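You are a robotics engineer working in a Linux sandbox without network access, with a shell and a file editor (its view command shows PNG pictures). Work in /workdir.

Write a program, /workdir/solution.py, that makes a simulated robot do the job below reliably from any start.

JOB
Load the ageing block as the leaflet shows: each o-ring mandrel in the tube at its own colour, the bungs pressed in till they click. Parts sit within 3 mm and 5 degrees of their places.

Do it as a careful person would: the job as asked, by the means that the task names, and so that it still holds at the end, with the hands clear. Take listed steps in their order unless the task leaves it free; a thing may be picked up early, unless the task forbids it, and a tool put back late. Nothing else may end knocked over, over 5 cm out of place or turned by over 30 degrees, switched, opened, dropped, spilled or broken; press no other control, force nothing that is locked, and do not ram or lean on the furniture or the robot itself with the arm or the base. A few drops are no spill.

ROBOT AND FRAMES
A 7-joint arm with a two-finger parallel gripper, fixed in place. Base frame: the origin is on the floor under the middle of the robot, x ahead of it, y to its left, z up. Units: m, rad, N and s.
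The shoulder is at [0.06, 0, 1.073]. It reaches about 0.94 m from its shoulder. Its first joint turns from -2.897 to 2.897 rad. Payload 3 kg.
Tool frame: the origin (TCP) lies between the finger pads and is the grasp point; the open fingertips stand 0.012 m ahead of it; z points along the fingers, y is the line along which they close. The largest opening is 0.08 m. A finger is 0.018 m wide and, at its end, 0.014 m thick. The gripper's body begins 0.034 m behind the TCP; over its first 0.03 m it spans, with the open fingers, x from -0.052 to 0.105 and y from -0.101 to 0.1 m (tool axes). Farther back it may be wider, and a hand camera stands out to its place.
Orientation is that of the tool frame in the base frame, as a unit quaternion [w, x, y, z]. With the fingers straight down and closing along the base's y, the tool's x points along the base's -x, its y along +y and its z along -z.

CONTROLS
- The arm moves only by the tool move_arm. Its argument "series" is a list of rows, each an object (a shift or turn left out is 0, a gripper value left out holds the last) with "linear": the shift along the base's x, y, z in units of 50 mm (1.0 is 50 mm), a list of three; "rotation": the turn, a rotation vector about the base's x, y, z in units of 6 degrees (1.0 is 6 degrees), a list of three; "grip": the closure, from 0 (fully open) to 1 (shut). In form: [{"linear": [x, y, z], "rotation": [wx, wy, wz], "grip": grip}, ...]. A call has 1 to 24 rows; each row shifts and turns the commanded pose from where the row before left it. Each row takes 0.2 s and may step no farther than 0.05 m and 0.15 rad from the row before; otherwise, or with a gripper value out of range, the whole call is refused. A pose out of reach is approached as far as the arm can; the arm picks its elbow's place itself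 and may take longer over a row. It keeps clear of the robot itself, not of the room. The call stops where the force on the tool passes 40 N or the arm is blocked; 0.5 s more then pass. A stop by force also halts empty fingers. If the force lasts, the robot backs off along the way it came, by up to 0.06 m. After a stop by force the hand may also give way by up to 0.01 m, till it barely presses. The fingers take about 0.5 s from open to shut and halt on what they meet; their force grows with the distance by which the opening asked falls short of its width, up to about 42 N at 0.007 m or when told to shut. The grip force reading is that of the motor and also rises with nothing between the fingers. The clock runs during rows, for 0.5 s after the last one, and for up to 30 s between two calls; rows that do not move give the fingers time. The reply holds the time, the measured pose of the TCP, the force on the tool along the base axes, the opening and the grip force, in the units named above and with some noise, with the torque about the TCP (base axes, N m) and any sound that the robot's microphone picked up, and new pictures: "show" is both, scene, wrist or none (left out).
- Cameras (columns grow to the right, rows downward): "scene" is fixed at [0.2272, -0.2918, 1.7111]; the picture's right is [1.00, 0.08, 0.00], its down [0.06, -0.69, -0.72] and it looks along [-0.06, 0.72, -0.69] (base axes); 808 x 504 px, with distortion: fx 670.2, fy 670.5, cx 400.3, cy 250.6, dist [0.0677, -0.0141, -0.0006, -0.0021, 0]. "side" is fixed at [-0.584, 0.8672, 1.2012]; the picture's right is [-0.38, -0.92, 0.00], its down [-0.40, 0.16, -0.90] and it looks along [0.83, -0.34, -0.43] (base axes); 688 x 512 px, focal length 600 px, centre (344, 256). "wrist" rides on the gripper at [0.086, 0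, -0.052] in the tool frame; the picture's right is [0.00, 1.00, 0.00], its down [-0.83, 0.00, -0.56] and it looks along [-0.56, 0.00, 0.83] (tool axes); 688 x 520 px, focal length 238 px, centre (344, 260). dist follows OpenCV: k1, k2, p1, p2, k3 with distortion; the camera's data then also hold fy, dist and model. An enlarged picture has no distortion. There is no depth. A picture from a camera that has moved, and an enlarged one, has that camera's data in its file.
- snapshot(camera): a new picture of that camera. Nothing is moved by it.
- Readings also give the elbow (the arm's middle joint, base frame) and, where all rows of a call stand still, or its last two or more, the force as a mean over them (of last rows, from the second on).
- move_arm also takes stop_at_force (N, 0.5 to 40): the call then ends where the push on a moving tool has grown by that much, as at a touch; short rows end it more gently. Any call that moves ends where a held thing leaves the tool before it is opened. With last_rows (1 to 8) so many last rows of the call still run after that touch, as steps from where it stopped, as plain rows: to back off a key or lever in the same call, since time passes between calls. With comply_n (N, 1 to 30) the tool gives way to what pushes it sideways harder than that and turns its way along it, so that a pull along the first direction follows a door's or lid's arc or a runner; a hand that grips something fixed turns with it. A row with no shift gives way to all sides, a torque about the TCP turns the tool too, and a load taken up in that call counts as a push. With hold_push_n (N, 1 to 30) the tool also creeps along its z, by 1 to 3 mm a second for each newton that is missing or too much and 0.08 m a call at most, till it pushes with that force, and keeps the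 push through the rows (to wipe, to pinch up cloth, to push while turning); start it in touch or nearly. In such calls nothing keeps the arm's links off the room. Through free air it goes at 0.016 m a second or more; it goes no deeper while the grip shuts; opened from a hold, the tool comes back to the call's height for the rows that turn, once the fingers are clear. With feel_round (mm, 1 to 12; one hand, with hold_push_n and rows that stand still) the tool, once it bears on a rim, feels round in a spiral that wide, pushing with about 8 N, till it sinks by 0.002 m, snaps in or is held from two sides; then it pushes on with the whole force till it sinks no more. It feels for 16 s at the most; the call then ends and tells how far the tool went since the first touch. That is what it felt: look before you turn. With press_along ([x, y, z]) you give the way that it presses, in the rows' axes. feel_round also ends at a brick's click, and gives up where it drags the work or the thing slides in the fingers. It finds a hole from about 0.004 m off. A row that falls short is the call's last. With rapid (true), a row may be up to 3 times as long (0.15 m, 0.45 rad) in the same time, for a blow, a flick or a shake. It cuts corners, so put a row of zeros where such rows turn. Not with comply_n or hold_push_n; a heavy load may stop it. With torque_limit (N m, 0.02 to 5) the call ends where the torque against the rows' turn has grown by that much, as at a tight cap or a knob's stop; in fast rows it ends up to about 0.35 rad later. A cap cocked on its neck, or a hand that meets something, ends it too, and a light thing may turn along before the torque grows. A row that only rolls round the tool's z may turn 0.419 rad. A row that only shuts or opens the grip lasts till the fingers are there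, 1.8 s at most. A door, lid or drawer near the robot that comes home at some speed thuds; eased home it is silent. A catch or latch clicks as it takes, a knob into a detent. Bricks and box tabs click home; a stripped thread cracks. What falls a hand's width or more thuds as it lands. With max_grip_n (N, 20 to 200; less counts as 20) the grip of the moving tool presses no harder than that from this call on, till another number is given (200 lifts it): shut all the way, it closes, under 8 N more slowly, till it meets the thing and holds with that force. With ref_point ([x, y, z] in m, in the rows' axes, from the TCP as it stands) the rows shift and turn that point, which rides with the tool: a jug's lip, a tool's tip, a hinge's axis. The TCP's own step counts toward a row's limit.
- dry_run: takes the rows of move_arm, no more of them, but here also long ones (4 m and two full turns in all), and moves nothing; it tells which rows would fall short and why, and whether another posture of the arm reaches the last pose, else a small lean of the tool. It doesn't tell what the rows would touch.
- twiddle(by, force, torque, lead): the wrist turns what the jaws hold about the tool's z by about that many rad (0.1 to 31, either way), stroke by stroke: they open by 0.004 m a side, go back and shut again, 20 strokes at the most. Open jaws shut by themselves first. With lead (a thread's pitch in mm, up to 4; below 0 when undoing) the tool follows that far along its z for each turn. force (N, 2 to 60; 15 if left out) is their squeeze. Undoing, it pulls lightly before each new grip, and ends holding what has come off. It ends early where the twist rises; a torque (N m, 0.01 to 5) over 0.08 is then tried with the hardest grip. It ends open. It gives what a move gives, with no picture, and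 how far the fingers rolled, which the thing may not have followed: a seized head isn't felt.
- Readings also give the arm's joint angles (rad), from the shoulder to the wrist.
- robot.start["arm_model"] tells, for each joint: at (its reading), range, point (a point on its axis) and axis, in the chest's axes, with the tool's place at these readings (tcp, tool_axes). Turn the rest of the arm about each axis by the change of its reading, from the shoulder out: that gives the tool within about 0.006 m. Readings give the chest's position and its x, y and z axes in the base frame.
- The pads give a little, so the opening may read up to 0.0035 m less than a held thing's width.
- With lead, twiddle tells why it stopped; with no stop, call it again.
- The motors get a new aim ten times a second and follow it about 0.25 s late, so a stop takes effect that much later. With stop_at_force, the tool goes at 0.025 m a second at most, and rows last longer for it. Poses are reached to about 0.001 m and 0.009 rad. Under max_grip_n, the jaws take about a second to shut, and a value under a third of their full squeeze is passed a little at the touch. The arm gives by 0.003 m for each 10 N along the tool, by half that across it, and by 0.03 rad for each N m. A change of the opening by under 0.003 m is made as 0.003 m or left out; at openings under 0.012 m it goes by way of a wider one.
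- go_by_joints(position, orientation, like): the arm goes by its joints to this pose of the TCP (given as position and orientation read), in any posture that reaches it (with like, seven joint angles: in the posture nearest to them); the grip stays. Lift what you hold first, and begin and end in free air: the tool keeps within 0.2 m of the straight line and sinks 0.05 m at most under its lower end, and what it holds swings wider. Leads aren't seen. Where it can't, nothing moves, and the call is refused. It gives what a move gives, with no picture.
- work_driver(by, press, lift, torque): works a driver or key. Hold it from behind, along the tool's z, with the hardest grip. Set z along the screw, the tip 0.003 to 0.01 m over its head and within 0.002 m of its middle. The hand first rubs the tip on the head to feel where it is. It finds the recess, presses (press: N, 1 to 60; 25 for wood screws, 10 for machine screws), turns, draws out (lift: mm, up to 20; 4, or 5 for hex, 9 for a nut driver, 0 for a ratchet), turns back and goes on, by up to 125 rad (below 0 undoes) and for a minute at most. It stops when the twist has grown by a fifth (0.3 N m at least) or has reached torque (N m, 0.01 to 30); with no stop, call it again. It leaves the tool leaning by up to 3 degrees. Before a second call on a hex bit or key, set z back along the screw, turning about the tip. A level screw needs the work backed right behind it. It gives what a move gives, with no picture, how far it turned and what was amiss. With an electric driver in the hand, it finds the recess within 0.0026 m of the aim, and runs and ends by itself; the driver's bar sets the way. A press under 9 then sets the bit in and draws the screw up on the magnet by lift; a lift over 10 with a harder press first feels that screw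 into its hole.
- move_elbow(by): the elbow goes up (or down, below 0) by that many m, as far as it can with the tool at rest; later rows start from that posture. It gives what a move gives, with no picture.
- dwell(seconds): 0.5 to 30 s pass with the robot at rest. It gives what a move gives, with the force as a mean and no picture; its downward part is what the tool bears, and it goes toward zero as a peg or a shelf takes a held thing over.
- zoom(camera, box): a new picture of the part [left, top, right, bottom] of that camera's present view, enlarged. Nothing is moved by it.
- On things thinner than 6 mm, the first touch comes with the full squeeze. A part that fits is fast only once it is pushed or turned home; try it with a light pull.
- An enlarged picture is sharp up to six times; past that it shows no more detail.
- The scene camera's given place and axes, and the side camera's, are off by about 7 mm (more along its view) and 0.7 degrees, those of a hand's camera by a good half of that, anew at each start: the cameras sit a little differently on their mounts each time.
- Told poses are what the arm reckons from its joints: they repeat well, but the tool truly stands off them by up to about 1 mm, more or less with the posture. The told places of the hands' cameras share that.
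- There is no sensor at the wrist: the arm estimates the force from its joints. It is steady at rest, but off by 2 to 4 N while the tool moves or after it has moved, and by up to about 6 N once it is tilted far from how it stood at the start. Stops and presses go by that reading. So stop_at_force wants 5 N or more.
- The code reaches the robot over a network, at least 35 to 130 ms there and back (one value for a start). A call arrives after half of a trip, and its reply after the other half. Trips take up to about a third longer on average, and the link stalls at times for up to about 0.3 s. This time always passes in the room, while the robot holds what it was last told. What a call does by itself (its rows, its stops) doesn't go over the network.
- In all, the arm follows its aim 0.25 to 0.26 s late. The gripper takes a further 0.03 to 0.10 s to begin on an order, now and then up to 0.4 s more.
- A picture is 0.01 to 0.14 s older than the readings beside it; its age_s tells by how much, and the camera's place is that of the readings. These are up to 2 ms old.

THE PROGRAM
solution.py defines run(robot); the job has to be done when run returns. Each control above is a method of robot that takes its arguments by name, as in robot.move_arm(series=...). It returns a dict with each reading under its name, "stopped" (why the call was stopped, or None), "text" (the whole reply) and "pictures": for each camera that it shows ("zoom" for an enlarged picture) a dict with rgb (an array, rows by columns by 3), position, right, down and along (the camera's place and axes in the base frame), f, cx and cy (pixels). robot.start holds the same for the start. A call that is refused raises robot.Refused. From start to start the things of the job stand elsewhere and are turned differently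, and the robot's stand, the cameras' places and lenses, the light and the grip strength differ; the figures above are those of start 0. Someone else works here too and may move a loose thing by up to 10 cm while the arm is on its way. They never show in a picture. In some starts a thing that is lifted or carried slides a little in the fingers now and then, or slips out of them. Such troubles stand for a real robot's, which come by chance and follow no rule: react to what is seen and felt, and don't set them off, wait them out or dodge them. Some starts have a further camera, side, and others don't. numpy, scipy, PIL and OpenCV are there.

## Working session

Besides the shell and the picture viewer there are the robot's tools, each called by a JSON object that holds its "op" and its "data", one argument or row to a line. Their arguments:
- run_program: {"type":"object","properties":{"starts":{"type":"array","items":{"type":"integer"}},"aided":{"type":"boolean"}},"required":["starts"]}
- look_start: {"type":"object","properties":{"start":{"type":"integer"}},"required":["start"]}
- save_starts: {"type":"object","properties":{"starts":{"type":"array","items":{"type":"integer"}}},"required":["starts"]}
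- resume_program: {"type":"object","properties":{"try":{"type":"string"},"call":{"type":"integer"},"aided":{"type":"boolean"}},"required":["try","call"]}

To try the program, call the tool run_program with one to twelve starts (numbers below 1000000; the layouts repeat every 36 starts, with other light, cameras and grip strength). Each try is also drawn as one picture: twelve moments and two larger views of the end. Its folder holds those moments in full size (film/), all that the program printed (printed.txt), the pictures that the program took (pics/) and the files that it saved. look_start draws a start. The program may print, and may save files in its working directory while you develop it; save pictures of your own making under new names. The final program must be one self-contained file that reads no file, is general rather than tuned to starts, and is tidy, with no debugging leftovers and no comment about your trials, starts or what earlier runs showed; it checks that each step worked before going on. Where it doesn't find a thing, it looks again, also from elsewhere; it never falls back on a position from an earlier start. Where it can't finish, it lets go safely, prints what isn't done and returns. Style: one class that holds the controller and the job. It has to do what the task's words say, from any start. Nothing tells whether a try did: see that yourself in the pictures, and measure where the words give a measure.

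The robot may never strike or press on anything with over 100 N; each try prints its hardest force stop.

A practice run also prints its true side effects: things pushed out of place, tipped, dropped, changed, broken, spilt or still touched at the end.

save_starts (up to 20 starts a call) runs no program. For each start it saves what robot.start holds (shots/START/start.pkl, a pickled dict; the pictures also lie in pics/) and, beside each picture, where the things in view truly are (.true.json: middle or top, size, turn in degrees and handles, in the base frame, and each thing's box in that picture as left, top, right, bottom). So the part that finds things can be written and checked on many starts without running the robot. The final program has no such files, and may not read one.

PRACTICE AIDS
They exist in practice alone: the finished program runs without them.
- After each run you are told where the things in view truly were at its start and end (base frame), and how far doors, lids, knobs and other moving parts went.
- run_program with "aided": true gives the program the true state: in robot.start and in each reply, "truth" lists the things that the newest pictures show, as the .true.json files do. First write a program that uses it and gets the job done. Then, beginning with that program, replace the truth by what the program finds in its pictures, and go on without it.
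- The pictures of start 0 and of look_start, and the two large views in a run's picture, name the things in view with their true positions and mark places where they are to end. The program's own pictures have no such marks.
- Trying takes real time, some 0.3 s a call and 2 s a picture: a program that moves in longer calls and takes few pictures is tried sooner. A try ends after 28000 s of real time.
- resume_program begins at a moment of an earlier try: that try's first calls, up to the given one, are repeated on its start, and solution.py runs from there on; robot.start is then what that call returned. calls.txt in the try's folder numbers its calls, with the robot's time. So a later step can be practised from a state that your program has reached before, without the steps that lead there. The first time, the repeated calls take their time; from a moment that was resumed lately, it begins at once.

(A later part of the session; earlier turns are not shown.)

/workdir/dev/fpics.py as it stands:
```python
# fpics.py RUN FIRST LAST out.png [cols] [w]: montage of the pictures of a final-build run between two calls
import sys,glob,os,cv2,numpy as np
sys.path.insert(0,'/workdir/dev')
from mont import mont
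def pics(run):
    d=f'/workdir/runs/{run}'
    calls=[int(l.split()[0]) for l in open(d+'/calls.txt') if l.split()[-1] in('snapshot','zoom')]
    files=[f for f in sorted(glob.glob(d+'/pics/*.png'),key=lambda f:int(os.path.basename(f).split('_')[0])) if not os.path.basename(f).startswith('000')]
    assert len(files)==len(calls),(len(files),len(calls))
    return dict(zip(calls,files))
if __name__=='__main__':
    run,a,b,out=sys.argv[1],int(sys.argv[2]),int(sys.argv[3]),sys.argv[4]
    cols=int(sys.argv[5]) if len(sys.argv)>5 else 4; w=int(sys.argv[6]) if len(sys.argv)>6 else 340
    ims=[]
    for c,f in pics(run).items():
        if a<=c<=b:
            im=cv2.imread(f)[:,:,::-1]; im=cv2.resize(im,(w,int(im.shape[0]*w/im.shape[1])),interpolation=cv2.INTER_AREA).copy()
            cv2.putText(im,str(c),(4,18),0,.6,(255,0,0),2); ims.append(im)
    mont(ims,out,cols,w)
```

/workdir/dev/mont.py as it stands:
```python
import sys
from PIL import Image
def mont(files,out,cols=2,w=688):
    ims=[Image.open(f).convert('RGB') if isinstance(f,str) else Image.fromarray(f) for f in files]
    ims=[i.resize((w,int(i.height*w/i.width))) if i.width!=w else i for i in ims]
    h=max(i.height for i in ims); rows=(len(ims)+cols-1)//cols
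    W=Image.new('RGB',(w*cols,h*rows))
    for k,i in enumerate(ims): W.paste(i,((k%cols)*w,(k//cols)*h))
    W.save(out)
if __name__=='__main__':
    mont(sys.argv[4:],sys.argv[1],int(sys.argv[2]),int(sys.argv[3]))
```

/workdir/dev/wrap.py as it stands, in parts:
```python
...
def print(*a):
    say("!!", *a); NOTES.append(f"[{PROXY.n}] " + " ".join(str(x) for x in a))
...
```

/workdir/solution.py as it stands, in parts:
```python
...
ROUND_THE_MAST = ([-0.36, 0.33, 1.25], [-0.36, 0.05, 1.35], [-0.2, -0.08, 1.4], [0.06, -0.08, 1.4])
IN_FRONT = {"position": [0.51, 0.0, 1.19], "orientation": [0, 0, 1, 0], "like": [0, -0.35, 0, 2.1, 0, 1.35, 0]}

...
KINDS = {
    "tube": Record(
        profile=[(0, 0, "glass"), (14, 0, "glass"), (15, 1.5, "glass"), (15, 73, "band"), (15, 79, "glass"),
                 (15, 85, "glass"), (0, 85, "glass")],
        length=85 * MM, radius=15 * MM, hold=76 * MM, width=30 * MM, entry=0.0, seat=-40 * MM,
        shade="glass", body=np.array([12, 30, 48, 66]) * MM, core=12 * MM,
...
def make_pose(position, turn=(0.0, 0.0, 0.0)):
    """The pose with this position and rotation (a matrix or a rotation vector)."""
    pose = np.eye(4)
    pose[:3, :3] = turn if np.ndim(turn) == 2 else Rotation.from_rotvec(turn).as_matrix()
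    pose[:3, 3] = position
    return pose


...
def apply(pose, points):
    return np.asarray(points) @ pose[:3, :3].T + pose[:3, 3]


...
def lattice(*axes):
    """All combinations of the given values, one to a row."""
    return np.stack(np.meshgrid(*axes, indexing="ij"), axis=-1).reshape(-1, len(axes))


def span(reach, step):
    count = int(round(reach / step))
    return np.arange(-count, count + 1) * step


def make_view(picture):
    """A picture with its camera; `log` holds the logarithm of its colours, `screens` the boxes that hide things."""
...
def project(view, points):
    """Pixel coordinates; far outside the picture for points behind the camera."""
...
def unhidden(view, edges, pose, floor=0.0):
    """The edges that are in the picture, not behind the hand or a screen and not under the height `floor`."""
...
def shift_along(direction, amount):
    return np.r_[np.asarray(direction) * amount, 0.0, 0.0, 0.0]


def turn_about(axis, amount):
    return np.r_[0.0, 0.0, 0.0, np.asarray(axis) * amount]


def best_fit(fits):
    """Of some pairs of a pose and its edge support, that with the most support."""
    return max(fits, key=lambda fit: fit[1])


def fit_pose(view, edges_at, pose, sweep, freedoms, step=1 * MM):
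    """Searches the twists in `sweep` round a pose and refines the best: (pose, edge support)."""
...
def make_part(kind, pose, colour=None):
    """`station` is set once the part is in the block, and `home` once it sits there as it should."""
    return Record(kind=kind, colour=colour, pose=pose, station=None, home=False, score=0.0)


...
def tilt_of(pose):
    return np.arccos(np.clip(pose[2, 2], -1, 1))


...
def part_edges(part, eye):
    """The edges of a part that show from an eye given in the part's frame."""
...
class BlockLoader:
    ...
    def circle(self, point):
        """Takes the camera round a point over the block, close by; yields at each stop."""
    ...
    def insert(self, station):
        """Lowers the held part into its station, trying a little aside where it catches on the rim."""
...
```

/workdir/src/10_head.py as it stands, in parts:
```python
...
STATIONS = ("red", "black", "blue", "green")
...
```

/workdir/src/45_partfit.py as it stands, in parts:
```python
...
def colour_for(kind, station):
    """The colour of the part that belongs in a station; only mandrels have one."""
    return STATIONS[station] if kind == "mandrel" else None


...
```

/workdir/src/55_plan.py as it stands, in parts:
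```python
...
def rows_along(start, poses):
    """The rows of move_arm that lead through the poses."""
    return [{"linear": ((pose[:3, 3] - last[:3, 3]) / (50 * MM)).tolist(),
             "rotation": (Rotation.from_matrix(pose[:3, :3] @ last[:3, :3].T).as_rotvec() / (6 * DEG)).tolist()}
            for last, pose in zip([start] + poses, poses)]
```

```bash
cd /workdir && sed -n 1318,1338p solution.py; sed -n 1595,1652p solution.py; sed -n 1924,2023p solution.py; tail -n 70 runs/090_start292/calls.txt | grep -n -E "zoom|snap"
```

```text
    # Looking

    def view_of(self, picture):
        view = hand_view(picture, self.tool, self.opening, self.mount)
        if self.held and self.held.kind != "tube":
            view.screens = [part_box(self.held.kind, self.tool @ self.grip)]
        return view

    def look(self):
        return self.view_of(self.robot.snapshot(camera="wrist")["pictures"]["wrist"])

    def zoom(self, middle, radius):
        """An enlarged picture of what lies within a radius of a point."""
        picture = self.robot.start["pictures"]["wrist"]
        local = self.camera_axes @ (apply(np.linalg.inv(self.tool), middle) - CAMERA_MOUNT - self.mount[:3])
        size, scale = np.array(picture["rgb"].shape[1::-1]), picture["f"] / max(local[2], 0.02)
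        half = min(scale * radius, size[1] / 2)
        pixel = np.clip([picture["cx"], picture["cy"]] + scale * local[:2], half, size - half)
        reply = self.robot.zoom(camera="wrist", box=[int(round(edge)) for edge in (*pixel - half, *pixel + half)])
        return self.view_of(reply["pictures"]["zoom"])

                raise RuntimeError(f"a {name} isn't where it was")

    def measure(self, part, reach, share):
        """Measures a part from close by; returns whether it has at least that share of its usual edge support."""
        view = self.zoom(middle_of(part), KINDS[part.kind].length / 2 + 20 * MM)
        if part.station is None:
            view.screens = self.solids()
            pose, support = fit_resting(view, part, reach, self.floor_of(part), 0.7 * MM)
        else:
            pose, support = fit_seated(view, part, self.block, 0.9 * MM)
        if support < share * SURE[part.kind].close:
            return False
        part.pose = pose
        return True

    def zoom_on_seat(self, kind, station):
        return self.zoom(self.seat(kind, station) + UP * (KINDS[kind].length - 20 * MM), 45 * MM)

    def is_seated(self, view, kind, station):
        """Whether a view shows a part in its place; if so it is taken as loaded.

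        A bung counts as soon as it stands in the tube's mouth, but is home only once it has clicked.
        """
        model, proud = KINDS[kind], 6 * MM * (kind == "bung" and station not in self.clicked)
        part = make_part(kind, make_pose(self.seat(kind, station) + UP * proud), colour_for(kind, station))
        pose, support = fit_seated(view, part, self.block, 2 * MM + proud)
        offset = (pose - part.pose)[:3, 3]
        if support < SURE[kind].seated or np.hypot(*offset[:2]) > 6 * MM or abs(offset[2]) > 3 * MM + proud:
            return False
        part.pose = make_pose([*apply(pose, UP * model.length)[:2], (pose if proud else part.pose)[2, 3]])
        part.station, part.home = station, not proud
        self.parts.append(part)
        return True

    def is_at_station(self, kind, station):
        """Looks from several sides whether a part is in a station, be it askew; if so it is taken as loaded."""
        views = []
        for part in self.loaded(kind, station):
            self.forget(part)
        for _ in self.circle(self.seat("bung", station)):
            self.measure_block(self.look())
            views.append(self.zoom_on_seat(kind, station))
            if self.is_seated(views[-1], kind, station):
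                return True
        if not KINDS[kind].askew:
            return False
        part = spot_askew(views, kind, self.opening_for(kind, station))
        if part.score > SURE[kind].found and not self.is_dead_end(middle_of(part)):
            part.station = station
            self.parts.append(part)
        return bool(self.loaded(kind, station))

    # Planning

    def seat(self, kind, station):
        """Where a part's foot belongs."""
        return apply(self.block, [STATION_X[station], HOLE_Y, KINDS[kind].seat])

                self.check_upright(station)

    def check_upright(self, station):
        """Draws the held bung out of the tube again if the push has tipped it, or has left it on the rim."""
        grip = self.grip
        self.sight(self.tool[:3, 3])
        if self.held.score < 0.3 or not self.is_in(station, 3.5 * MM):
            self.draw_out(station)
            raise RuntimeError("the bung tipped in the tube's mouth")
        self.grip = grip

    def draw_out(self, station):
        """Lifts the held bung off a tube. It is righted first, since it would jam and take the tube along."""
        goal = plumb(self.tool, self.grip, (self.tool @ self.grip)[:3, 3] + UP * 6 * MM)
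        if pose_cost(goal, self.opening, self.obstacles(self.loaded(station=station)), self.bench) < np.inf:
            self.glide(line(self.tool, goal, 2 * MM))
        self.rise(20 * MM)

    def let_go(self, station):
        """Opens the fingers, draws them off and checks that the part sits in its place."""
        kind, self.held = self.held.kind, None
        if kind == "bung" and self.snapped:
            self.clicked.add(station)
        self.set_fingers(KINDS[kind].width + RELEASE_GAP)
        top = self.block[2, 3] + max(KINDS[kind].entry, KINDS[kind].seat + KINDS[kind].length)
        self.rise(top + 45 * MM - self.tool[2, 3])
        if not self.is_seated(self.zoom_on_seat(kind, station), kind, station):
            raise RuntimeError(f"the {kind} isn't seen in its place")

    # The job

    def is_done(self, kind, station):
        return any(part.home for part in self.loaded(kind, station))

    def recover(self, kind, station, attempt):
        """After a setback: looks into the station and maps the bench anew, every other time with an empty hand.

        Where searching goes on in vain, the best leads are once taken on trust; picking checks them from close by.
        """
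        if self.held and (self.is_in(station) or attempt % 2 == 0):
            self.free_hand(attempt, station)
        if not self.held and self.is_at_station(kind, station):
            return
        self.read_bench(self.tour((24 + 6 * (attempt % 3)) * DEG))
        self.search(attempt)
        if attempt == 3:
            self.adopt(lead for lead in self.leads if lead.score > 0.8 * SURE[lead.kind].afar)

    def load(self, attempt, kind, station):
        """Sets one part into a station."""
        if attempt:
            self.recover(kind, station, attempt)
        if self.is_done(kind, station):
            return
        if not self.held:
            self.fetch(kind, station)
        if kind != "bung" or not self.is_in(station):
            self.insert(station)
        if kind == "bung":
            self.press(station)
        self.let_go(station)
        if not self.is_done(kind, station):
            raise RuntimeError("the bung didn't click")

    def free_hand(self, attempt, station):
        if self.held and self.is_in(station):
            self.let_go(station)
        elif self.held:
            self.put_down()

    def withdraw(self, attempt):
        self.go_over(bearing(self.tool[:3, 3]), 0.45 - 0.05 * attempt)

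    def persist(self, tries, step, *arguments):
        """Tries a step, which is told the attempt's number, till it works; returns whether it did."""
        for attempt in range(tries):
            try:
                step(attempt, *arguments)
                return True
            except (RuntimeError, ValueError, self.robot.Refused) as trouble:
                print(f"Setback: {trouble}.")
        return False

    def do_job(self):
        """Works through the leaflet's steps; a station whose step can't be done is left as it is from then on."""
        undone = {}
        if self.persist(5, self.get_bearings):
            for kind, station in itertools.product(KINDS, range(4)):
                if station not in undone and (self.held or not self.persist(7, self.load, kind, station)):
                    undone[station] = kind
                    self.persist(3, self.free_hand, station)
        else:
            undone = dict.fromkeys(range(4), "tube")
        self.persist(3, self.withdraw)
        for station, kind in undone.items():
            print(f"Not done: the {STATIONS[station]} station, from its {kind} on.")


def run(robot):
    BlockLoader(robot).do_job()
2:347 493.4 s zoom
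5:350 497.0 s snapshot
6:351 497.1 s zoom
10:355 501.8 s zoom
14:359 506.8 s snapshot
15:360 506.9 s zoom
17:362 509.2 s zoom
22:367 517.4 s zoom
25:370 521.4 s snapshot
26:371 521.5 s zoom
32:377 528.7 s zoom
37:382 534.9 s snapshot
38:383 535.0 s zoom
40:385 537.4 s zoom
45:390 544.8 s zoom
49:394 550.1 s snapshot
50:395 550.2 s zoom
55:400 556.0 s zoom
60:405 563.2 s snapshot
61:406 563.3 s zoom
63:408 565.6 s zoom
69:414 574.8 s zoom
```

```bash
cd /workdir && sed -n 470,720p solution.py
```

```text
    trust = (here >= before) * (here > after) * here**2 / (here**2 + 4 * along[:, 1:-1] ** 2 + 0.05**2)
    best = (np.sqrt(here) * trust * np.exp(-((steps[1:-1] / reach) ** 2))).argmax(1)
    before, here, after, trust = (values[np.arange(len(best)), best] for values in (before, here, after, trust))
    offset = steps[1:-1][best] + np.clip(0.5 * (after - before) / (2 * here - before - after + 1e-9), -0.5, 0.5)
    trust = trust * edges.weight * in_picture(view, pixels, reach + 2)
    return pixels + offset[:, None] * normals, normals, trust


def shifted(pose, pivot, twists):
    """The pose moved by each twist: a shift, and a turn about the pivot."""
    moves = np.tile(np.eye(4), (len(twists), 1, 1))
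    moves[:, :3, :3] = Rotation.from_rotvec(twists[:, 3:]).as_matrix()
    moves[:, :3, 3] = twists[:, :3] + pivot - moves[:, :3, :3] @ pivot
    return moves @ pose


def snap_to_edges(sightings, pose, pivot, freedoms, reach):
    """Refines a pose on pairs of a view and its edges; a row of `freedoms` is a twist of a size that may be needed."""
    start, amounts = pose, np.zeros(len(freedoms))
    size = max(pixel_size(view, pivot) for view, _ in sightings)

    def gaps_at(trial):
        return np.concatenate([
            ((project(view, apply(trial, edges.points)) - pixels) * normals).sum(1) * pixel_size(view, pivot)
            for (view, edges), (pixels, normals, _) in zip(sightings, found)])

    for reach in np.geomspace(reach, 0.4 * MM, 4):
        found = [find_edges(view, edges, pose, reach) for view, edges in sightings]
        trust, scale = np.concatenate([each[2] for each in found]), max(0.3 * reach, 0.4 * size)
        for _ in range(3):
            trials = shifted(start, pivot, (amounts + np.eye(len(amounts) + 1, len(amounts), -1) * 1e-3) @ freedoms)
            gaps = np.array([gaps_at(trial) for trial in trials])
            slopes = (gaps[1:] - gaps[0]) * 1e3
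            weighted = slopes * trust / (1 + (gaps[0] / scale) ** 2) ** 2 / (0.7 * MM) ** 2
            amounts -= np.linalg.solve(weighted @ slopes.T + np.eye(len(amounts)), weighted @ gaps[0] + amounts)
        pose = shifted(start, pivot, amounts[None] @ freedoms)[0]
    return pose


def shift_along(direction, amount):
    return np.r_[np.asarray(direction) * amount, 0.0, 0.0, 0.0]


def turn_about(axis, amount):
    return np.r_[0.0, 0.0, 0.0, np.asarray(axis) * amount]


def best_fit(fits):
    """Of some pairs of a pose and its edge support, that with the most support."""
    return max(fits, key=lambda fit: fit[1])


def fit_pose(view, edges_at, pose, sweep, freedoms, step=1 * MM):
    """Searches the twists in `sweep` round a pose and refines the best: (pose, edge support)."""
    edges = edges_at(pose)
    if len(edges.points) < 20:
        return pose, 0.0
    pivot = apply(pose, edges.points.mean(0))
    poses = shifted(pose, pivot, sweep)
    sparse = some_edges(edges, slice(None, None, len(edges.points) // 200 + 1))
    support = edge_support(view, sparse, poses, 0.5 * step)
    ends = edges.points[[edges.points[:, 2].argmin(), edges.points[:, 2].argmax()]]
    places = (ends @ poses[:, :3, :3].transpose(0, 2, 1) + poses[:, None, :3, 3])
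    pixels = project(view, places)
    best = (pose, 0.0)
    for _ in range(3):
        index = support.argmax()
        if support[index] <= 0:
            break
        edges = edges_at(poses[index])
        if len(edges.points) >= 20:
            pivot = apply(poses[index], edges.points.mean(0))
            fitted = snap_to_edges([(view, edges)], poses[index], pivot, freedoms, 1.2 * step)
            best = best_fit([best, (fitted, edge_support(view, edges, fitted[None], 0.25 * MM)[0])])
        support[np.abs(pixels - pixels[index]).max((1, 2)) * pixel_size(view, pivot) < 1.5 * step] = 0
    return best


LEVEL_FREEDOMS = np.array([shift_along([1, 0, 0], 3 * MM), shift_along([0, 1, 0], 3 * MM)])


def fit_block(view, pose, reach, holes=range(4), loose=False):
    """The block's pose from a picture; `loose` also frees its height, for an uncalibrated camera."""
    edges = unhidden(view, block_edges(holes), pose)
    step = max(reach / 8, 1 * MM)
    sweep = lattice(span(reach, step), span(reach, step), [0], [0], [0], span(reach * 4, step * 8))
    freedoms = [*LEVEL_FREEDOMS, turn_about(UP, 2 * DEG)] + [shift_along(UP, 5 * MM)] * loose
    return fit_pose(view, lambda _: edges, pose, sweep, np.array(freedoms), step * (1 + loose))


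def block_sightings(views, pose):
    """Those views of an uncalibrated camera that show the block near a pose, each with the block's pose in it."""
    fits = [fit_block(view, pose, 16 * MM, loose=True) for view in views]
    return [(view, fitted) for view, (fitted, support) in zip(views, fits) if support > 0.6]


def calibrate(views, poses):
    """The camera's mount correction and the block's pose, from views of the block and its pose in each."""
    edges = block_edges()
    first = make_pose(np.median([pose[:3, 3] for pose in poses], axis=0), poses[0][:3, :3])
    prior = np.array([4 * MM] * 3 + [0.7 * DEG] * 3 + [20 * MM] * 3 + [3 * DEG])

    def unpack(values):
        values = values * prior
        return values[:6], make_pose(values[6:9] + first[:3, 3], UP * values[9]) @ make_pose([0, 0, 0], first[:3, :3])

    def gaps(values):
        mount, block = unpack(values)
        result = []
        for view, (found, normals, trust) in zip(views, sightings):
            aim_view(view, mount)
            gap = ((project(view, apply(block, edges.points)) - found) * normals).sum(1)
            result.append(gap * np.sqrt(trust) * pixel_size(view, block[:3, 3]) / (0.5 * MM))
        return np.concatenate(result + [values])

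    values = np.zeros(len(prior))
    for reach in (1.5 * MM, 1 * MM, 0.6 * MM):
        sightings = []
        for view, pose in zip(views, poses):
            found, normals, trust = find_edges(view, edges, pose, reach)
            sightings.append((found, normals, trust * ~hidden_by_hand(view, apply(pose, edges.points))))
        values = least_squares(gaps, values, loss="soft_l1", f_scale=0.5).x
        mount, block = unpack(values)
        poses = [block] * len(views)
        for view in views:
            aim_view(view, mount)
    return mount, block


def make_part(kind, pose, colour=None):
    """`station` is set once the part is in the block, and `home` once it sits there as it should."""
    return Record(kind=kind, colour=colour, pose=pose, station=None, home=False, score=0.0)


def colour_for(kind, station):
    """The colour of the part that belongs in a station; only mandrels have one."""
    return STATIONS[station] if kind == "mandrel" else None


def lowest_point(kind, tilt):
    """How far a part that is tilted so far reaches over its foot's middle; negative for under it."""
    return min(height * np.cos(tilt) - radius * abs(np.sin(tilt)) for radius, height, _ in KINDS[kind].profile) * MM


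def rest_pose(kind, point, tilt, yaw):
    """The pose of a part that rests on a level top with its middle over a point, tilted towards yaw."""
    pose = make_pose([0, 0, 0], UP * yaw) @ make_pose([0, 0, 0], [0, tilt, 0])
    pose[:3, 3] = point - pose[:3, 2] * [1, 1, 0] * KINDS[kind].length / 2 - UP * lowest_point(kind, tilt)
    return pose


def part_box(kind, pose):
    radius = KINDS[kind].radius
    return make_box(pose, [[-radius, -radius, 0.0]], [[radius, radius, KINDS[kind].length]])


def axis_point(part, height):
    return apply(part.pose, [0, 0, height])


def middle_of(part):
    return axis_point(part, KINDS[part.kind].length / 2)


def top_of(part):
    return axis_point(part, KINDS[part.kind].length)


def core_points(part):
    """Points that are sure to show a part and not what lies behind it, as its bore would."""
    model = KINDS[part.kind]
    return apply(part.pose, lattice(*[[-model.core / 2, model.core / 2]] * 2, model.body))


def tilt_of(pose):
    return np.arccos(np.clip(pose[2, 2], -1, 1))


def is_lying(pose):
    return abs(pose[2, 2]) < 0.8


def yaw_of(pose):
    return np.arctan2(-pose[0, 1], pose[1, 1])


@functools.cache
def section(kind):
    """A part's cross-section as a mask, by height and radius in steps of 0.1 mm, slightly shrunk."""
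    corners = np.array([corner[:2] for corner in KINDS[kind].profile]) * 10 + [0, 10]
    mask = cv2.fillPoly(np.zeros((900, 200), np.uint8), [np.round(corners).astype(np.int32)], 1)
    return cv2.erode(mask, np.ones((5, 5), np.uint8)).astype(bool)


def meets_part(kind, points, rays):
    """Which rays, from points in the part's frame, run into the part."""
    ways = points[:, None] + unit(rays)[:, None] * np.geomspace(0.6 * MM, 50 * MM, 40)[:, None]
    rows = np.clip(ways[..., 2] * 1e4 + 10.5, 0, 899).astype(int)
    columns = np.clip(np.hypot(ways[..., 0], ways[..., 1]) * 1e4 + 0.5, 0, 199).astype(int)
    return section(kind)[rows, columns].any(1)


def part_edges(part, eye):
    """The edges of a part that show from an eye given in the part's frame."""
    profile = KINDS[part.kind].profile
    corners = np.array([corner[:2] for corner in profile]) * MM
    tints = [np.array(TINTS[part.colour if corner[2] == "own" else corner[2]]) for corner in profile]
    runs = unit(np.diff(corners, axis=0))
    distance, towards = np.hypot(*eye[:2]) + 1e-9, np.arctan2(eye[1], eye[0])
    grazing = corners[:-1, 0] * runs[:, 1] + (eye[2] - corners[:-1, 1]) * runs[:, 0]
    outlines, creases = [], []

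    def swept(section_points, radial):
        return radial * section_points[..., :1] + UP * section_points[..., 1:]

    for index, run in enumerate(runs):
        length = np.linalg.norm(corners[index + 1] - corners[index])
        if abs(grazing[index]) < abs(run[1]) * distance and length > 2 * MM and run[1] > 0:
            shares = np.linspace(0.08, 0.92, int(length / (1.5 * MM)) + 1)[:, None]
            for side in (-1, 1):
                radial = heading(towards + side * np.arccos(grazing[index] / (run[1] * distance)))
                points = swept(corners[index] + shares * length * run, radial)
                outlines.append(make_edges(points, swept(run, radial), radial, unit(tints[index]), 1.0))
        if index == 0:
            continue
        angles = np.linspace(-np.pi, np.pi, max(int(corners[index, 0] / (0.22 * MM)), 28), endpoint=False)
        radial = heading(towards + angles)
        points, along = swept(corners[index], radial), np.cross(UP, radial)
        before, after = (runs[i, 1] * distance * np.cos(angles) > grazing[i] for i in (index - 1, index))
        bend = runs[index - 1, 0] * run[1] - runs[index - 1, 1] * run[0]
        rim = make_edges(points, along, swept(run, radial), unit(tints[index - 1] - tints[index]), 1.0)
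        if rim.tint.any() or bend > 0.6:
            creases.append(some_edges(rim, before & after))
        if rim.tint.any() and part.kind == "tube":
            creases.append(some_edges(make_edges(points, along, UP, np.zeros(3), 0.5), ~before & ~after))
        if bend > 0:
            for facing, outward, tint in ((before & ~after, runs[index - 1], tints[index - 1]),
                                          (after & ~before, -run, tints[index])):
                outlines.append(some_edges(make_edges(points, along, swept(outward, radial), unit(tint), 1.0), facing))
    outline = join_edges(outlines)
    outline.tint[meets_part(part.kind, outline.points, outline.points - eye)] = 0
    edges = join_edges([outline] + creases)
    if part.kind == "tube":
        return edges
    return some_edges(edges, ~meets_part(part.kind, edges.points, eye - edges.points))


def with_gleam(edges, eye, up):
    """A lying pipe's sides hardly show, but a bright stripe runs along it; eye and up are in its own frame."""
    middle = np.arctan2(*(unit(eye[:2]) + up[:2])[::-1])
    heights = np.arange(3, 61, 1.5) * MM
```

```bash
cd /workdir && cat > dev/tilt.py <<'E'
# Offline: free-tilt fits of seated parts in the close-ups that the final build took after letting go.
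import sys,glob,os,json,cv2,numpy as np
sys.path.insert(0,'/workdir'); sys.path.insert(0,'/workdir/dev')
sys.dont_write_bytecode=True
import solution as S
from fpics import pics
from multiprocessing import Pool
MM,DEG=S.MM,S.DEG
SEAT={'tube':.745,'bung':.818,'pipe':.825}
def load(f):
    p=json.load(open(f[:-4]+'.json')); p['rgb']=cv2.imread(f)[:,:,::-1]; return S.make_view(p),p['rgb']
def fit(view,kind):
    L=S.KINDS[kind].length; z=SEAT[kind]+L-20*MM
    ray=view.axes.T@np.r_[(np.array(view.log.shape[1::-1])/2-view.centre)/view.focal,1]
    aim=view.eye+ray*(z-view.eye[2])/ray[2]
    pose=S.make_pose([aim[0],aim[1],SEAT[kind]]); part=S.make_part(kind,pose)
    floor={'tube':.785,'bung':.830,'pipe':.842}[kind]
    at=lambda p:S.unhidden(view,S.part_edges(part,S.apply(np.linalg.inv(p),view.eye)),p,floor)
    fr=np.array([*S.LEVEL_FREEDOMS,S.shift_along(S.UP,3*MM),S.turn_about([1,0,0],15*DEG),S.turn_about([0,1,0],15*DEG)])
    sw=S.lattice(S.span(9*MM,1*MM),S.span(9*MM,1*MM),S.span(4*MM,4*MM),[0],[0],[0])
    p,s=S.fit_pose(view,at,pose,sw,fr)
    sw=S.lattice(S.span(1*MM,1*MM),S.span(1*MM,1*MM),[0],S.span(8*DEG,2*DEG),S.span(8*DEG,2*DEG),[0])
    p,s=S.best_fit([(p,s),S.fit_pose(view,at,p,sw,fr)])
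    return p,s,at(p)
def seat_zooms(run):
    rows=[l.split() for l in open(f'/workdir/runs/{run}/calls.txt') if l.split() and l.split()[0].isdigit()]
    P=pics(run); out=[]
    for r in rows:
        if r[-1]=='zoom':
            f=P[int(r[0])]; j=json.load(open(f[:-4]+'.json')); out.append((int(r[0]),f,j))
    return rows,out
def work(s):
    run=f'090_start{s}'; rows,zs=seat_zooms(run); res=[]
    names={int(r[0]):r[-1] for r in rows}
    for c,f,j in zs:
        if names.get(c-1) in('snapshot','zoom') or j['position'][2]<.93: continue
        view,rgb=load(f)
        if c<0.72*len(rows) and s!=296: continue
        p,sup,e=fit(view,'pipe')
        if sup>.5:
            im=rgb.copy()
            for u in S.project(view,S.apply(p,e.points)): cv2.circle(im,tuple(np.round(u).astype(int)),2,(255,0,0),-1)
            res.append((s,c,p[:3,3],S.tilt_of(p)/DEG,sup,im))
    return res
if __name__=='__main__':
    with Pool(4) as pool: R=pool.map(work,range(290,302))
    ims=[]
    for res in R:
        for s,c,pos,t,sup,im in res:
            print(s,c,np.round(pos,4),f'tilt {t:.1f} support {sup:.2f}')
            im=cv2.resize(im,(240,180),interpolation=cv2.INTER_AREA); cv2.putText(im,f'{s}/{c} {t:.1f}',(3,172),0,.55,(0,0,255),2); ims.append(im[:,:,::-1])
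    while len(ims)%8: ims.append(np.zeros_like(ims[0]))
    cv2.imwrite('/tmp/tilts.png',np.vstack([np.hstack(ims[i:i+8]) for i in range(0,len(ims),8)]))
E
time OMP_NUM_THREADS=1 python3 dev/tilt.py
```

```text
290 396 [0.3962 0.701  0.8295] tilt 0.6 support 0.74
290 416 [0.4359 0.6596 0.829 ] tilt 0.5 support 0.75
290 437 [0.4736 0.6182 0.8292] tilt 0.5 support 0.78
290 458 [0.5119 0.5751 0.8293] tilt 0.4 support 0.78
291 381 [0.5745 0.3346 0.8284] tilt 0.6 support 0.78
291 401 [0.6179 0.2971 0.8252] tilt 1.6 support 0.80
291 421 [0.6601 0.2593 0.8252] tilt 1.5 support 0.78
291 453 [0.702  0.22   0.8249] tilt 1.4 support 0.76
292 347 [ 0.1637 -0.5686  0.8209] tilt 0.6 support 0.79
292 367 [ 0.2197 -0.5688  0.8218] tilt 0.9 support 0.84
292 390 [ 0.2777 -0.5697  0.8217] tilt 0.5 support 0.85
292 414 [ 0.3348 -0.5691  0.8213] tilt 0.3 support 0.73
293 399 [0.2816 0.6442 0.8259] tilt 0.4 support 0.78
293 419 [0.3235 0.6062 0.826 ] tilt 0.5 support 0.84
293 447 [0.3646 0.5672 0.8256] tilt 0.8 support 0.77
293 479 [0.4068 0.5283 0.8261] tilt 0.3 support 0.88
294 356 [0.6466 0.3741 0.823 ] tilt 0.3 support 0.88
294 379 [0.5975 0.4053 0.8239] tilt 0.9 support 0.81
294 399 [0.5504 0.4354 0.821 ] tilt 0.9 support 0.83
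294 421 [0.5014 0.4659 0.8211] tilt 1.0 support 0.79
295 360 [0.1603 0.7175 0.8212] tilt 0.4 support 0.76
295 383 [0.208  0.6863 0.821 ] tilt 0.2 support 0.85
295 407 [0.2546 0.6525 0.8219] tilt 0.7 support 0.85
295 428 [0.3024 0.62   0.8211] tilt 0.4 support 0.85
296 357 [0.7359 0.3957 0.8255] tilt 1.2 support 0.79
296 378 [0.7083 0.3459 0.8225] tilt 1.0 support 0.83
296 474 [0.6799 0.2974 0.8255] tilt 0.8 support 0.87
296 575 [0.6777 0.2959 0.828 ] tilt 0.4 support 0.83
296 583 [0.6629 0.3106 0.8211] tilt 2.4 support 0.54
296 697 [0.6631 0.312  0.8212] tilt 2.1 support 0.53
296 811 [0.6627 0.3107 0.821 ] tilt 2.5 support 0.51
296 907 [0.6628 0.3106 0.8212] tilt 2.5 support 0.53
296 1016 [0.6776 0.296  0.8279] tilt 0.4 support 0.83
296 1130 [0.6775 0.2959 0.8255] tilt 0.3 support 0.83
297 367 [0.6824 0.3183 0.8256] tilt 0.5 support 0.79
297 389 [0.6557 0.2688 0.8272] tilt 0.4 support 0.81
297 446 [0.6299 0.217  0.8255] tilt 0.2 support 0.88
297 467 [0.6041 0.1674 0.8253] tilt 0.3 support 0.89
298 336 [0.0938 0.6727 0.8247] tilt 0.9 support 0.81
298 358 [0.1449 0.6487 0.8252] tilt 1.1 support 0.87
298 380 [0.1973 0.6248 0.8249] tilt 1.0 support 0.85
298 401 [0.2491 0.6003 0.8251] tilt 0.8 support 0.81
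299 337 [0.7341 0.3083 0.8262] tilt 0.4 support 0.81
299 359 [0.7391 0.2519 0.8258] tilt 0.5 support 0.83
299 382 [0.744  0.1945 0.8259] tilt 0.7 support 0.78
299 402 [0.747  0.1375 0.8282] tilt 0.7 support 0.78
300 374 [0.2335 0.615  0.821 ] tilt 0.9 support 0.84
300 395 [0.2859 0.5939 0.8215] tilt 0.7 support 0.82
300 415 [0.34   0.5712 0.8218] tilt 0.8 support 0.86
300 439 [0.3933 0.5501 0.8215] tilt 0.8 support 0.83
301 333 [ 0.646  -0.2733  0.8262] tilt 0.2 support 0.85
301 354 [ 0.5981 -0.3049  0.8285] tilt 1.2 support 0.77
301 375 [ 0.5515 -0.3367  0.8283] tilt 1.3 support 0.81
301 396 [ 0.5034 -0.3693  0.8262] tilt 0.1 support 0.86
real	0m30.447s
user	0m35.575s
sys	0m1.994s
```

View /tmp/tilts.png

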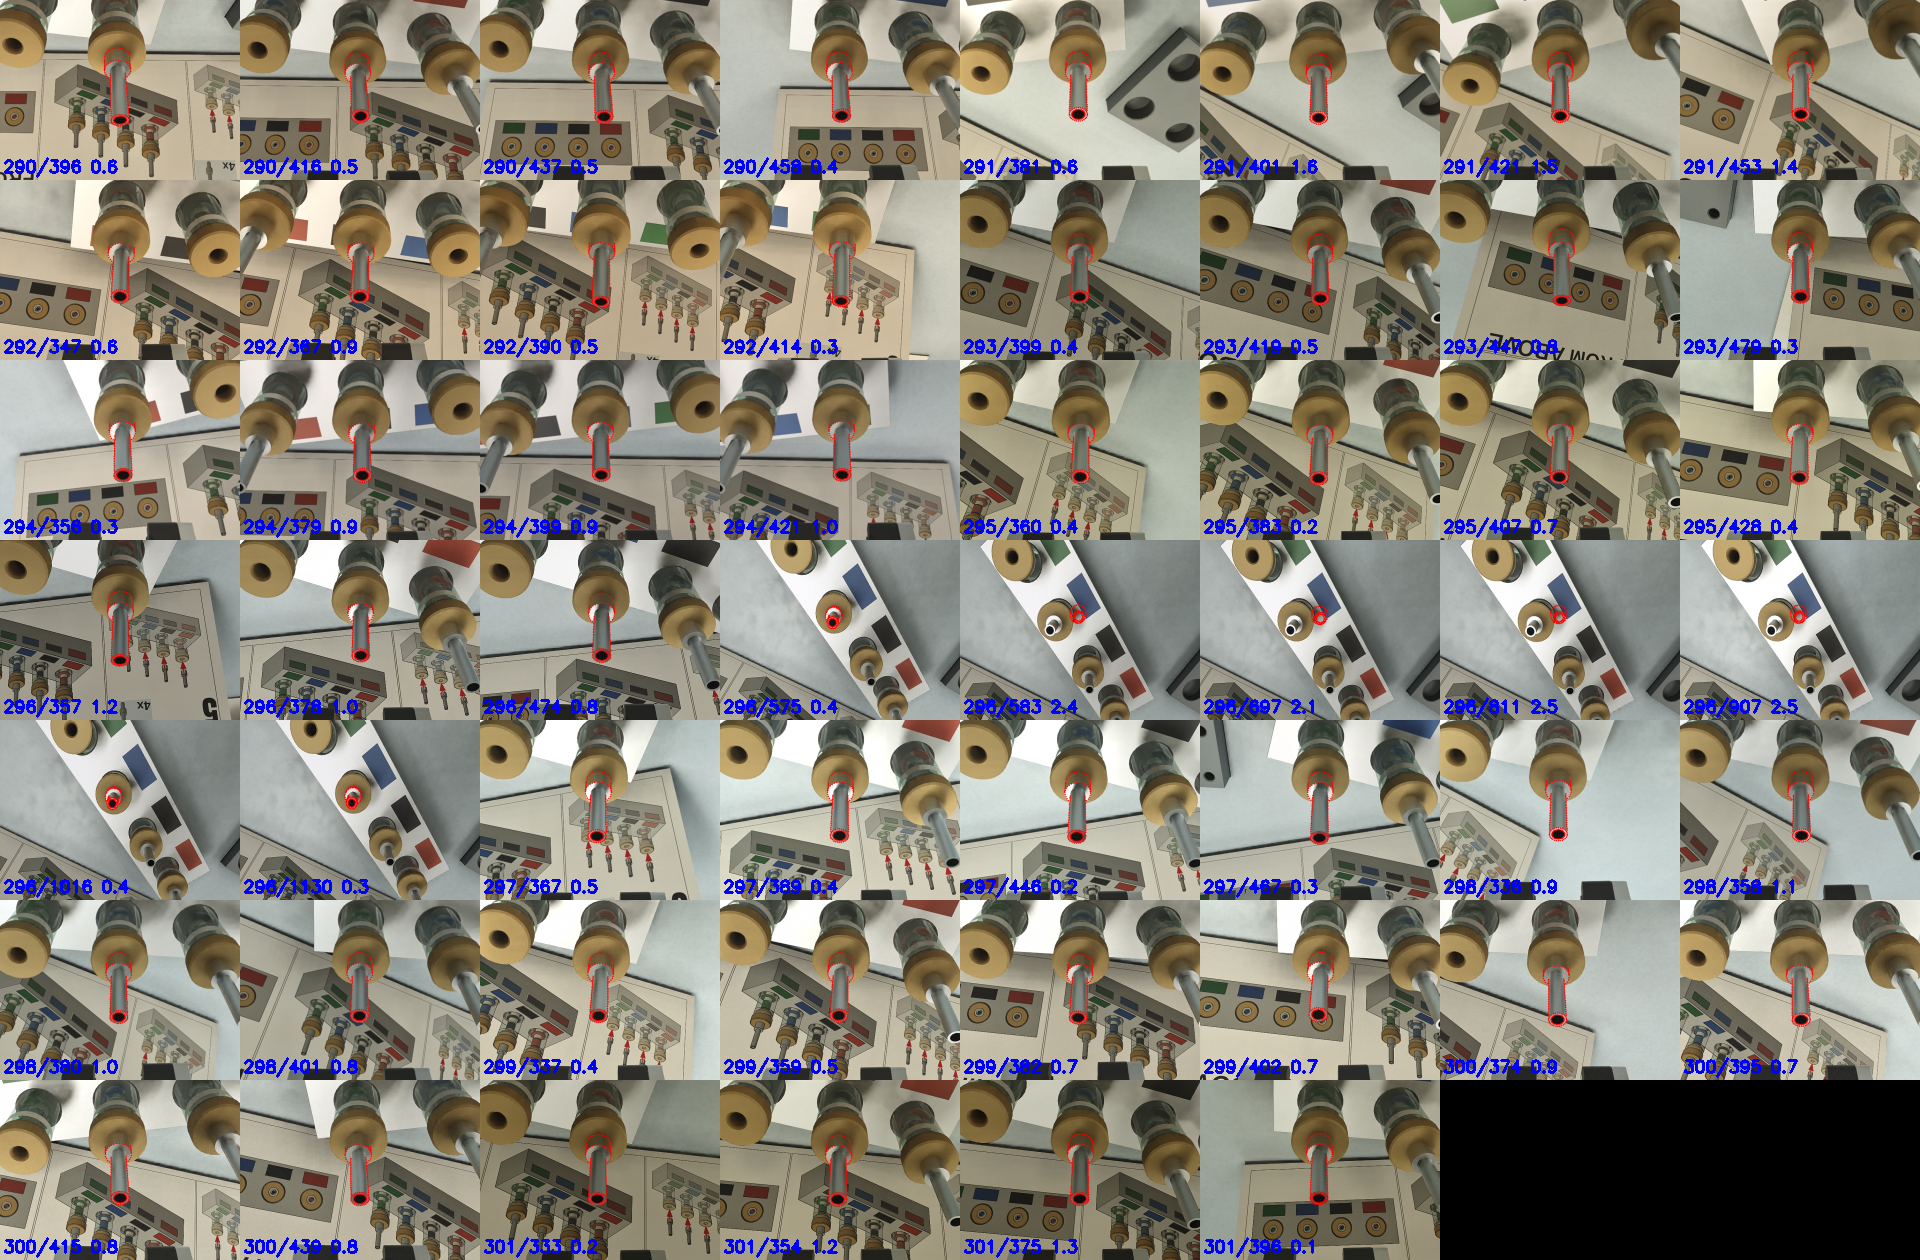

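```bash
cd /workdir && cat > dev/tilt2.py <<'E'
import sys; sys.path.insert(0,'/workdir/dev')
from tilt import *
SEAT={'tube':.745,'mandrel':.749,'bung':.818,'pipe':.825}
FLOOR={'tube':.785,'mandrel':.775,'bung':.830,'pipe':.842}
def aim(view,kind):
    z=SEAT[kind]+S.KINDS[kind].length-20*MM
    ray=view.axes.T@np.r_[(np.array(view.log.shape[1::-1])/2-view.centre)/view.focal,1]
    return view.eye+ray*(z-view.eye[2])/ray[2]
def fit2(view,kind,colour):
    a=aim(view,kind); pose=S.make_pose([a[0],a[1],SEAT[kind]]); part=S.make_part(kind,pose,colour)
    at=lambda p:S.unhidden(view,S.part_edges(part,S.apply(np.linalg.inv(p),view.eye)),p,FLOOR[kind])
    fr=np.array([*S.LEVEL_FREEDOMS,S.shift_along(S.UP,3*MM),S.turn_about([1,0,0],15*DEG),S.turn_about([0,1,0],15*DEG)])
    p,s=S.fit_pose(view,at,pose,S.lattice(S.span(9*MM,1*MM),S.span(9*MM,1*MM),S.span(4*MM,4*MM),[0],[0],[0]),fr)
    p,s=S.best_fit([(p,s),S.fit_pose(view,at,p,S.lattice(S.span(1*MM,1*MM),S.span(1*MM,1*MM),[0],S.span(8*DEG,2*DEG),S.span(8*DEG,2*DEG),[0]),fr)])
    return p,s,at(p)
def work2(s):
    run=f'090_start{s}'; rows,zs=seat_zooms(run); names={int(r[0]):r[-1] for r in rows}
    pipes=work(s); st=[r[2][:2] for r in pipes]; first=pipes[0][1]
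    # a seat close-up follows a move and is followed by no further picture from the same place
    cand=[(c,f) for c,f,j in zs if c<first-8 and names.get(c-1)=='move_arm' and names.get(c-2)=='move_arm']
    out=[]
    for c,f in cand:
        view,rgb=load(f)
        for kind in('tube','mandrel','bung'):
            a=aim(view,kind); d=[np.linalg.norm(a[:2]-q) for q in st]; k=int(np.argmin(d))
            zexp=np.linalg.norm(a-view.eye)
            if d[k]>9*MM: continue
            p,sup,e=fit2(view,kind,S.colour_for(kind,k))
            im=rgb.copy()
            for u in S.project(view,S.apply(p,e.points)): cv2.circle(im,tuple(np.round(u).astype(int)),2,(255,0,0),-1)
            out.append((s,c,kind,k,p[:3,3],S.tilt_of(p)/DEG,sup,cv2.resize(im,(240,180),interpolation=cv2.INTER_AREA)))
    return out
if __name__=='__main__':
    import pickle
    with Pool(4) as pool: R=pool.map(work2,[s for s in range(290,302) if s!=296])
    pickle.dump(R,open('/tmp/tilt2.pkl','wb'))
    for res in R:
        print(res[0][0],' | '.join(f'{c}:{kind[0]}{k} {t:.1f}/{sup:.2f}' for s,c,kind,k,pos,t,sup,im in res))
E
time OMP_NUM_THREADS=1 python3 dev/tilt2.py
```

```text
290 84:t0 0.3/0.54 | 84:b0 10.2/0.27 | 104:t1 1.3/0.52 | 104:b1 7.1/0.24 | 124:t2 1.0/0.54 | 146:t3 0.4/0.52 | 166:m0 0.4/0.55 | 186:t1 1.0/0.52 | 186:m1 0.2/0.62 | 206:t2 0.4/0.51 | 206:m2 1.0/0.45 | 227:t3 0.4/0.51 | 227:m3 1.1/0.36 | 264:t0 0.6/0.24 | 264:b0 0.2/0.88 | 303:b1 1.1/0.79 | 374:b3 0.4/0.89
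291 46:t0 1.4/0.53 | 46:b0 10.3/0.29 | 66:t1 1.3/0.52 | 66:b1 7.7/0.30 | 86:t2 1.1/0.53 | 86:b2 7.1/0.29 | 108:t3 2.6/0.52 | 108:b3 6.8/0.28 | 132:t0 0.6/0.49 | 132:m0 1.4/0.51 | 153:m1 0.8/0.56 | 174:m2 0.2/0.39 | 196:t3 1.3/0.49 | 196:m3 3.2/0.32 | 271:b0 0.7/0.88 | 300:b1 0.4/0.91 | 328:b2 0.3/0.91 | 356:b3 0.3/0.92
292 44:t0 1.4/0.56 | 65:t1 0.9/0.57 | 87:t2 1.0/0.56 | 110:t3 0.7/0.59 | 131:m0 1.3/0.55 | 153:m1 0.3/0.57 | 174:m2 1.2/0.45 | 195:m3 1.0/0.37 | 223:b0 0.5/0.90 | 260:t1 1.7/0.36 | 260:b1 0.3/0.87 | 298:b2 0.4/0.90 | 327:b3 1.0/0.90
293 51:t0 0.5/0.57 | 51:b0 8.1/0.24 | 71:t1 0.4/0.59 | 94:t2 0.8/0.59 | 120:t3 0.8/0.53 | 141:m0 1.0/0.55 | 161:m1 0.3/0.56 | 181:m2 1.0/0.43 | 201:m3 1.0/0.35 | 269:b0 1.3/0.83 | 297:b1 1.0/0.84 | 335:b2 0.4/0.88 | 366:b3 0.2/0.85
294 45:t0 0.7/0.56 | 68:t1 1.0/0.56 | 68:b1 12.3/0.22 | 88:t2 0.6/0.57 | 112:t3 2.7/0.52 | 112:b3 9.0/0.30 | 134:m0 0.9/0.52 | 156:m1 1.0/0.56 | 178:m2 4.0/0.41 | 200:m3 1.8/0.33 | 239:t0 5.0/0.32 | 239:b0 0.8/0.81 | 266:t1 1.1/0.32 | 266:b1 0.6/0.84 | 293:t2 1.1/0.36 | 293:b2 0.6/0.87 | 334:b3 0.4/0.85
295 49:t0 1.4/0.58 | 69:t1 0.9/0.57 | 89:t2 0.9/0.61 | 110:t3 0.9/0.59 | 130:m0 0.5/0.61 | 150:m1 5.5/0.57 | 174:m2 0.7/0.46 | 195:m3 0.7/0.44 | 232:b0 0.3/0.84 | 279:b1 0.5/0.79 | 307:b2 0.6/0.84 | 339:b3 0.1/0.85
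297 47:t0 1.2/0.58 | 47:b0 6.9/0.30 | 67:t1 0.7/0.57 | 67:b1 11.4/0.27 | 88:t2 0.8/0.58 | 88:b2 7.6/0.26 | 147:t3 0.4/0.54 | 168:m0 0.8/0.56 | 192:m1 1.0/0.56 | 212:m2 2.2/0.41 | 232:m3 0.7/0.37 | 288:b1 0.2/0.86
298 45:t0 0.6/0.53 | 45:b0 7.7/0.28 | 66:t1 0.5/0.57 | 66:b1 8.4/0.29 | 86:t2 0.5/0.57 | 86:b2 8.7/0.30 | 110:t3 0.4/0.64 | 130:m0 0.6/0.55 | 151:m1 0.7/0.54 | 171:m2 0.4/0.45 | 191:m3 0.8/0.35 | 227:b0 1.0/0.81 | 255:b1 0.6/0.78 | 283:b2 0.9/0.86 | 312:b3 0.7/0.85
299 44:t0 1.0/0.60 | 44:b0 10.2/0.25 | 65:t1 0.8/0.55 | 65:b1 6.4/0.25 | 85:t2 0.8/0.56 | 85:b2 3.8/0.31 | 107:t3 0.4/0.54 | 129:m0 1.0/0.51 | 151:m1 2.0/0.52 | 171:m2 1.3/0.46 | 193:t3 2.1/0.55 | 193:m3 1.4/0.39 | 221:b0 0.3/0.92
300 48:t0 1.6/0.57 | 48:m0 8.4/0.16 | 106:t1 0.6/0.59 | 126:t2 0.3/0.57 | 168:m0 1.2/0.55 | 189:m1 0.8/0.56 | 210:m2 1.0/0.52 | 231:m3 0.8/0.40 | 258:t0 1.7/0.36
301 48:t0 0.9/0.57 | 69:t1 0.5/0.59 | 69:b1 2.2/0.30 | 90:t2 1.5/0.57 | 90:b2 10.4/0.26 | 111:t3 0.8/0.54 | 111:b3 8.7/0.28 | 134:m0 0.5/0.54 | 156:m1 1.5/0.55 | 177:m2 0.3/0.46 | 197:m3 0.4/0.35 | 224:b0 0.1/0.87 | 251:b1 0.8/0.86 | 281:b2 0.6/0.89 | 311:b3 0.3/0.88
real	0m17.805s
user	0m33.164s
sys	0m1.368s
```

```bash
cd /workdir && cat > dev/tilt3.py <<'E'
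import sys; sys.path.insert(0,'/workdir/dev')
from tilt2 import *
rows=[]
for s,c,k in((295,150,1),(294,178,2),(291,196,3)):
    view,rgb=load(pics(f'090_start{s}')[c]); p,sup,e=fit2(view,'mandrel',S.STATIONS[k])
    a=rgb.copy()
    for u in S.project(view,S.apply(p,e.points)): cv2.circle(a,tuple(np.round(u).astype(int)),1,(255,0,0),-1)
    part=S.make_part('mandrel',p,S.STATIONS[k])
    at=lambda q:S.unhidden(view,S.part_edges(part,S.apply(np.linalg.inv(q),view.eye)),q,.775)
    top=S.apply(p,[0,0,.064]); q0=S.make_pose(top-[0,0,.064])
    q,su=S.fit_pose(view,at,q0,S.lattice(S.span(2*MM,1*MM),S.span(2*MM,1*MM),S.span(4*MM,2*MM),[0],[0],[0]),np.array([*S.LEVEL_FREEDOMS,S.shift_along(S.UP,3*MM)]))
    b=rgb.copy()
    for u in S.project(view,S.apply(q,at(q).points)): cv2.circle(b,tuple(np.round(u).astype(int)),1,(255,0,0),-1)
    print(s,'free',np.round(p[:3,3],4),'axis',np.round(p[:3,2],3),round(sup,3),'| upright',np.round(q[:3,3],4),round(su,3),'| view',np.round(view.axes[2],2))
    g=lambda im:(255*(im/255)**.7).astype(np.uint8)[40:480,170:520]
    rows.append(np.hstack([g(rgb),g(a),g(b)]))
cv2.imwrite('/tmp/mand.png',np.vstack(rows)[:,:,::-1])
E
python3 dev/tilt3.py; python3 - <<'E'
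import cv2
im=cv2.imread('/workdir/runs/090_start295/film.png'); cv2.imwrite('/tmp/end295.png',cv2.resize(im[600:],None,fx=1.55,fy=1.55,interpolation=cv2.INTER_CUBIC))
E
python3 dev/fpics.py 090_start295 150 280 /tmp/seq295.png 7 270
```

```text
295 free [0.2091 0.6882 0.7479] axis [-0.035 -0.089  0.995] 0.568 | upright [0.2071 0.6831 0.7484] 0.525 | view [ 0.2   0.53 -0.83]
294 free [0.5512 0.4378 0.7485] axis [-0.053 -0.046  0.998] 0.407 | upright [0.5492 0.4365 0.7461] 0.45 | view [ 0.35  0.43 -0.83]
291 free [0.7005 0.217  0.7529] axis [0.004 0.055 0.998] 0.319 | upright [0.7009 0.2206 0.7525] 0.307 | view [ 0.48  0.29 -0.83]
```

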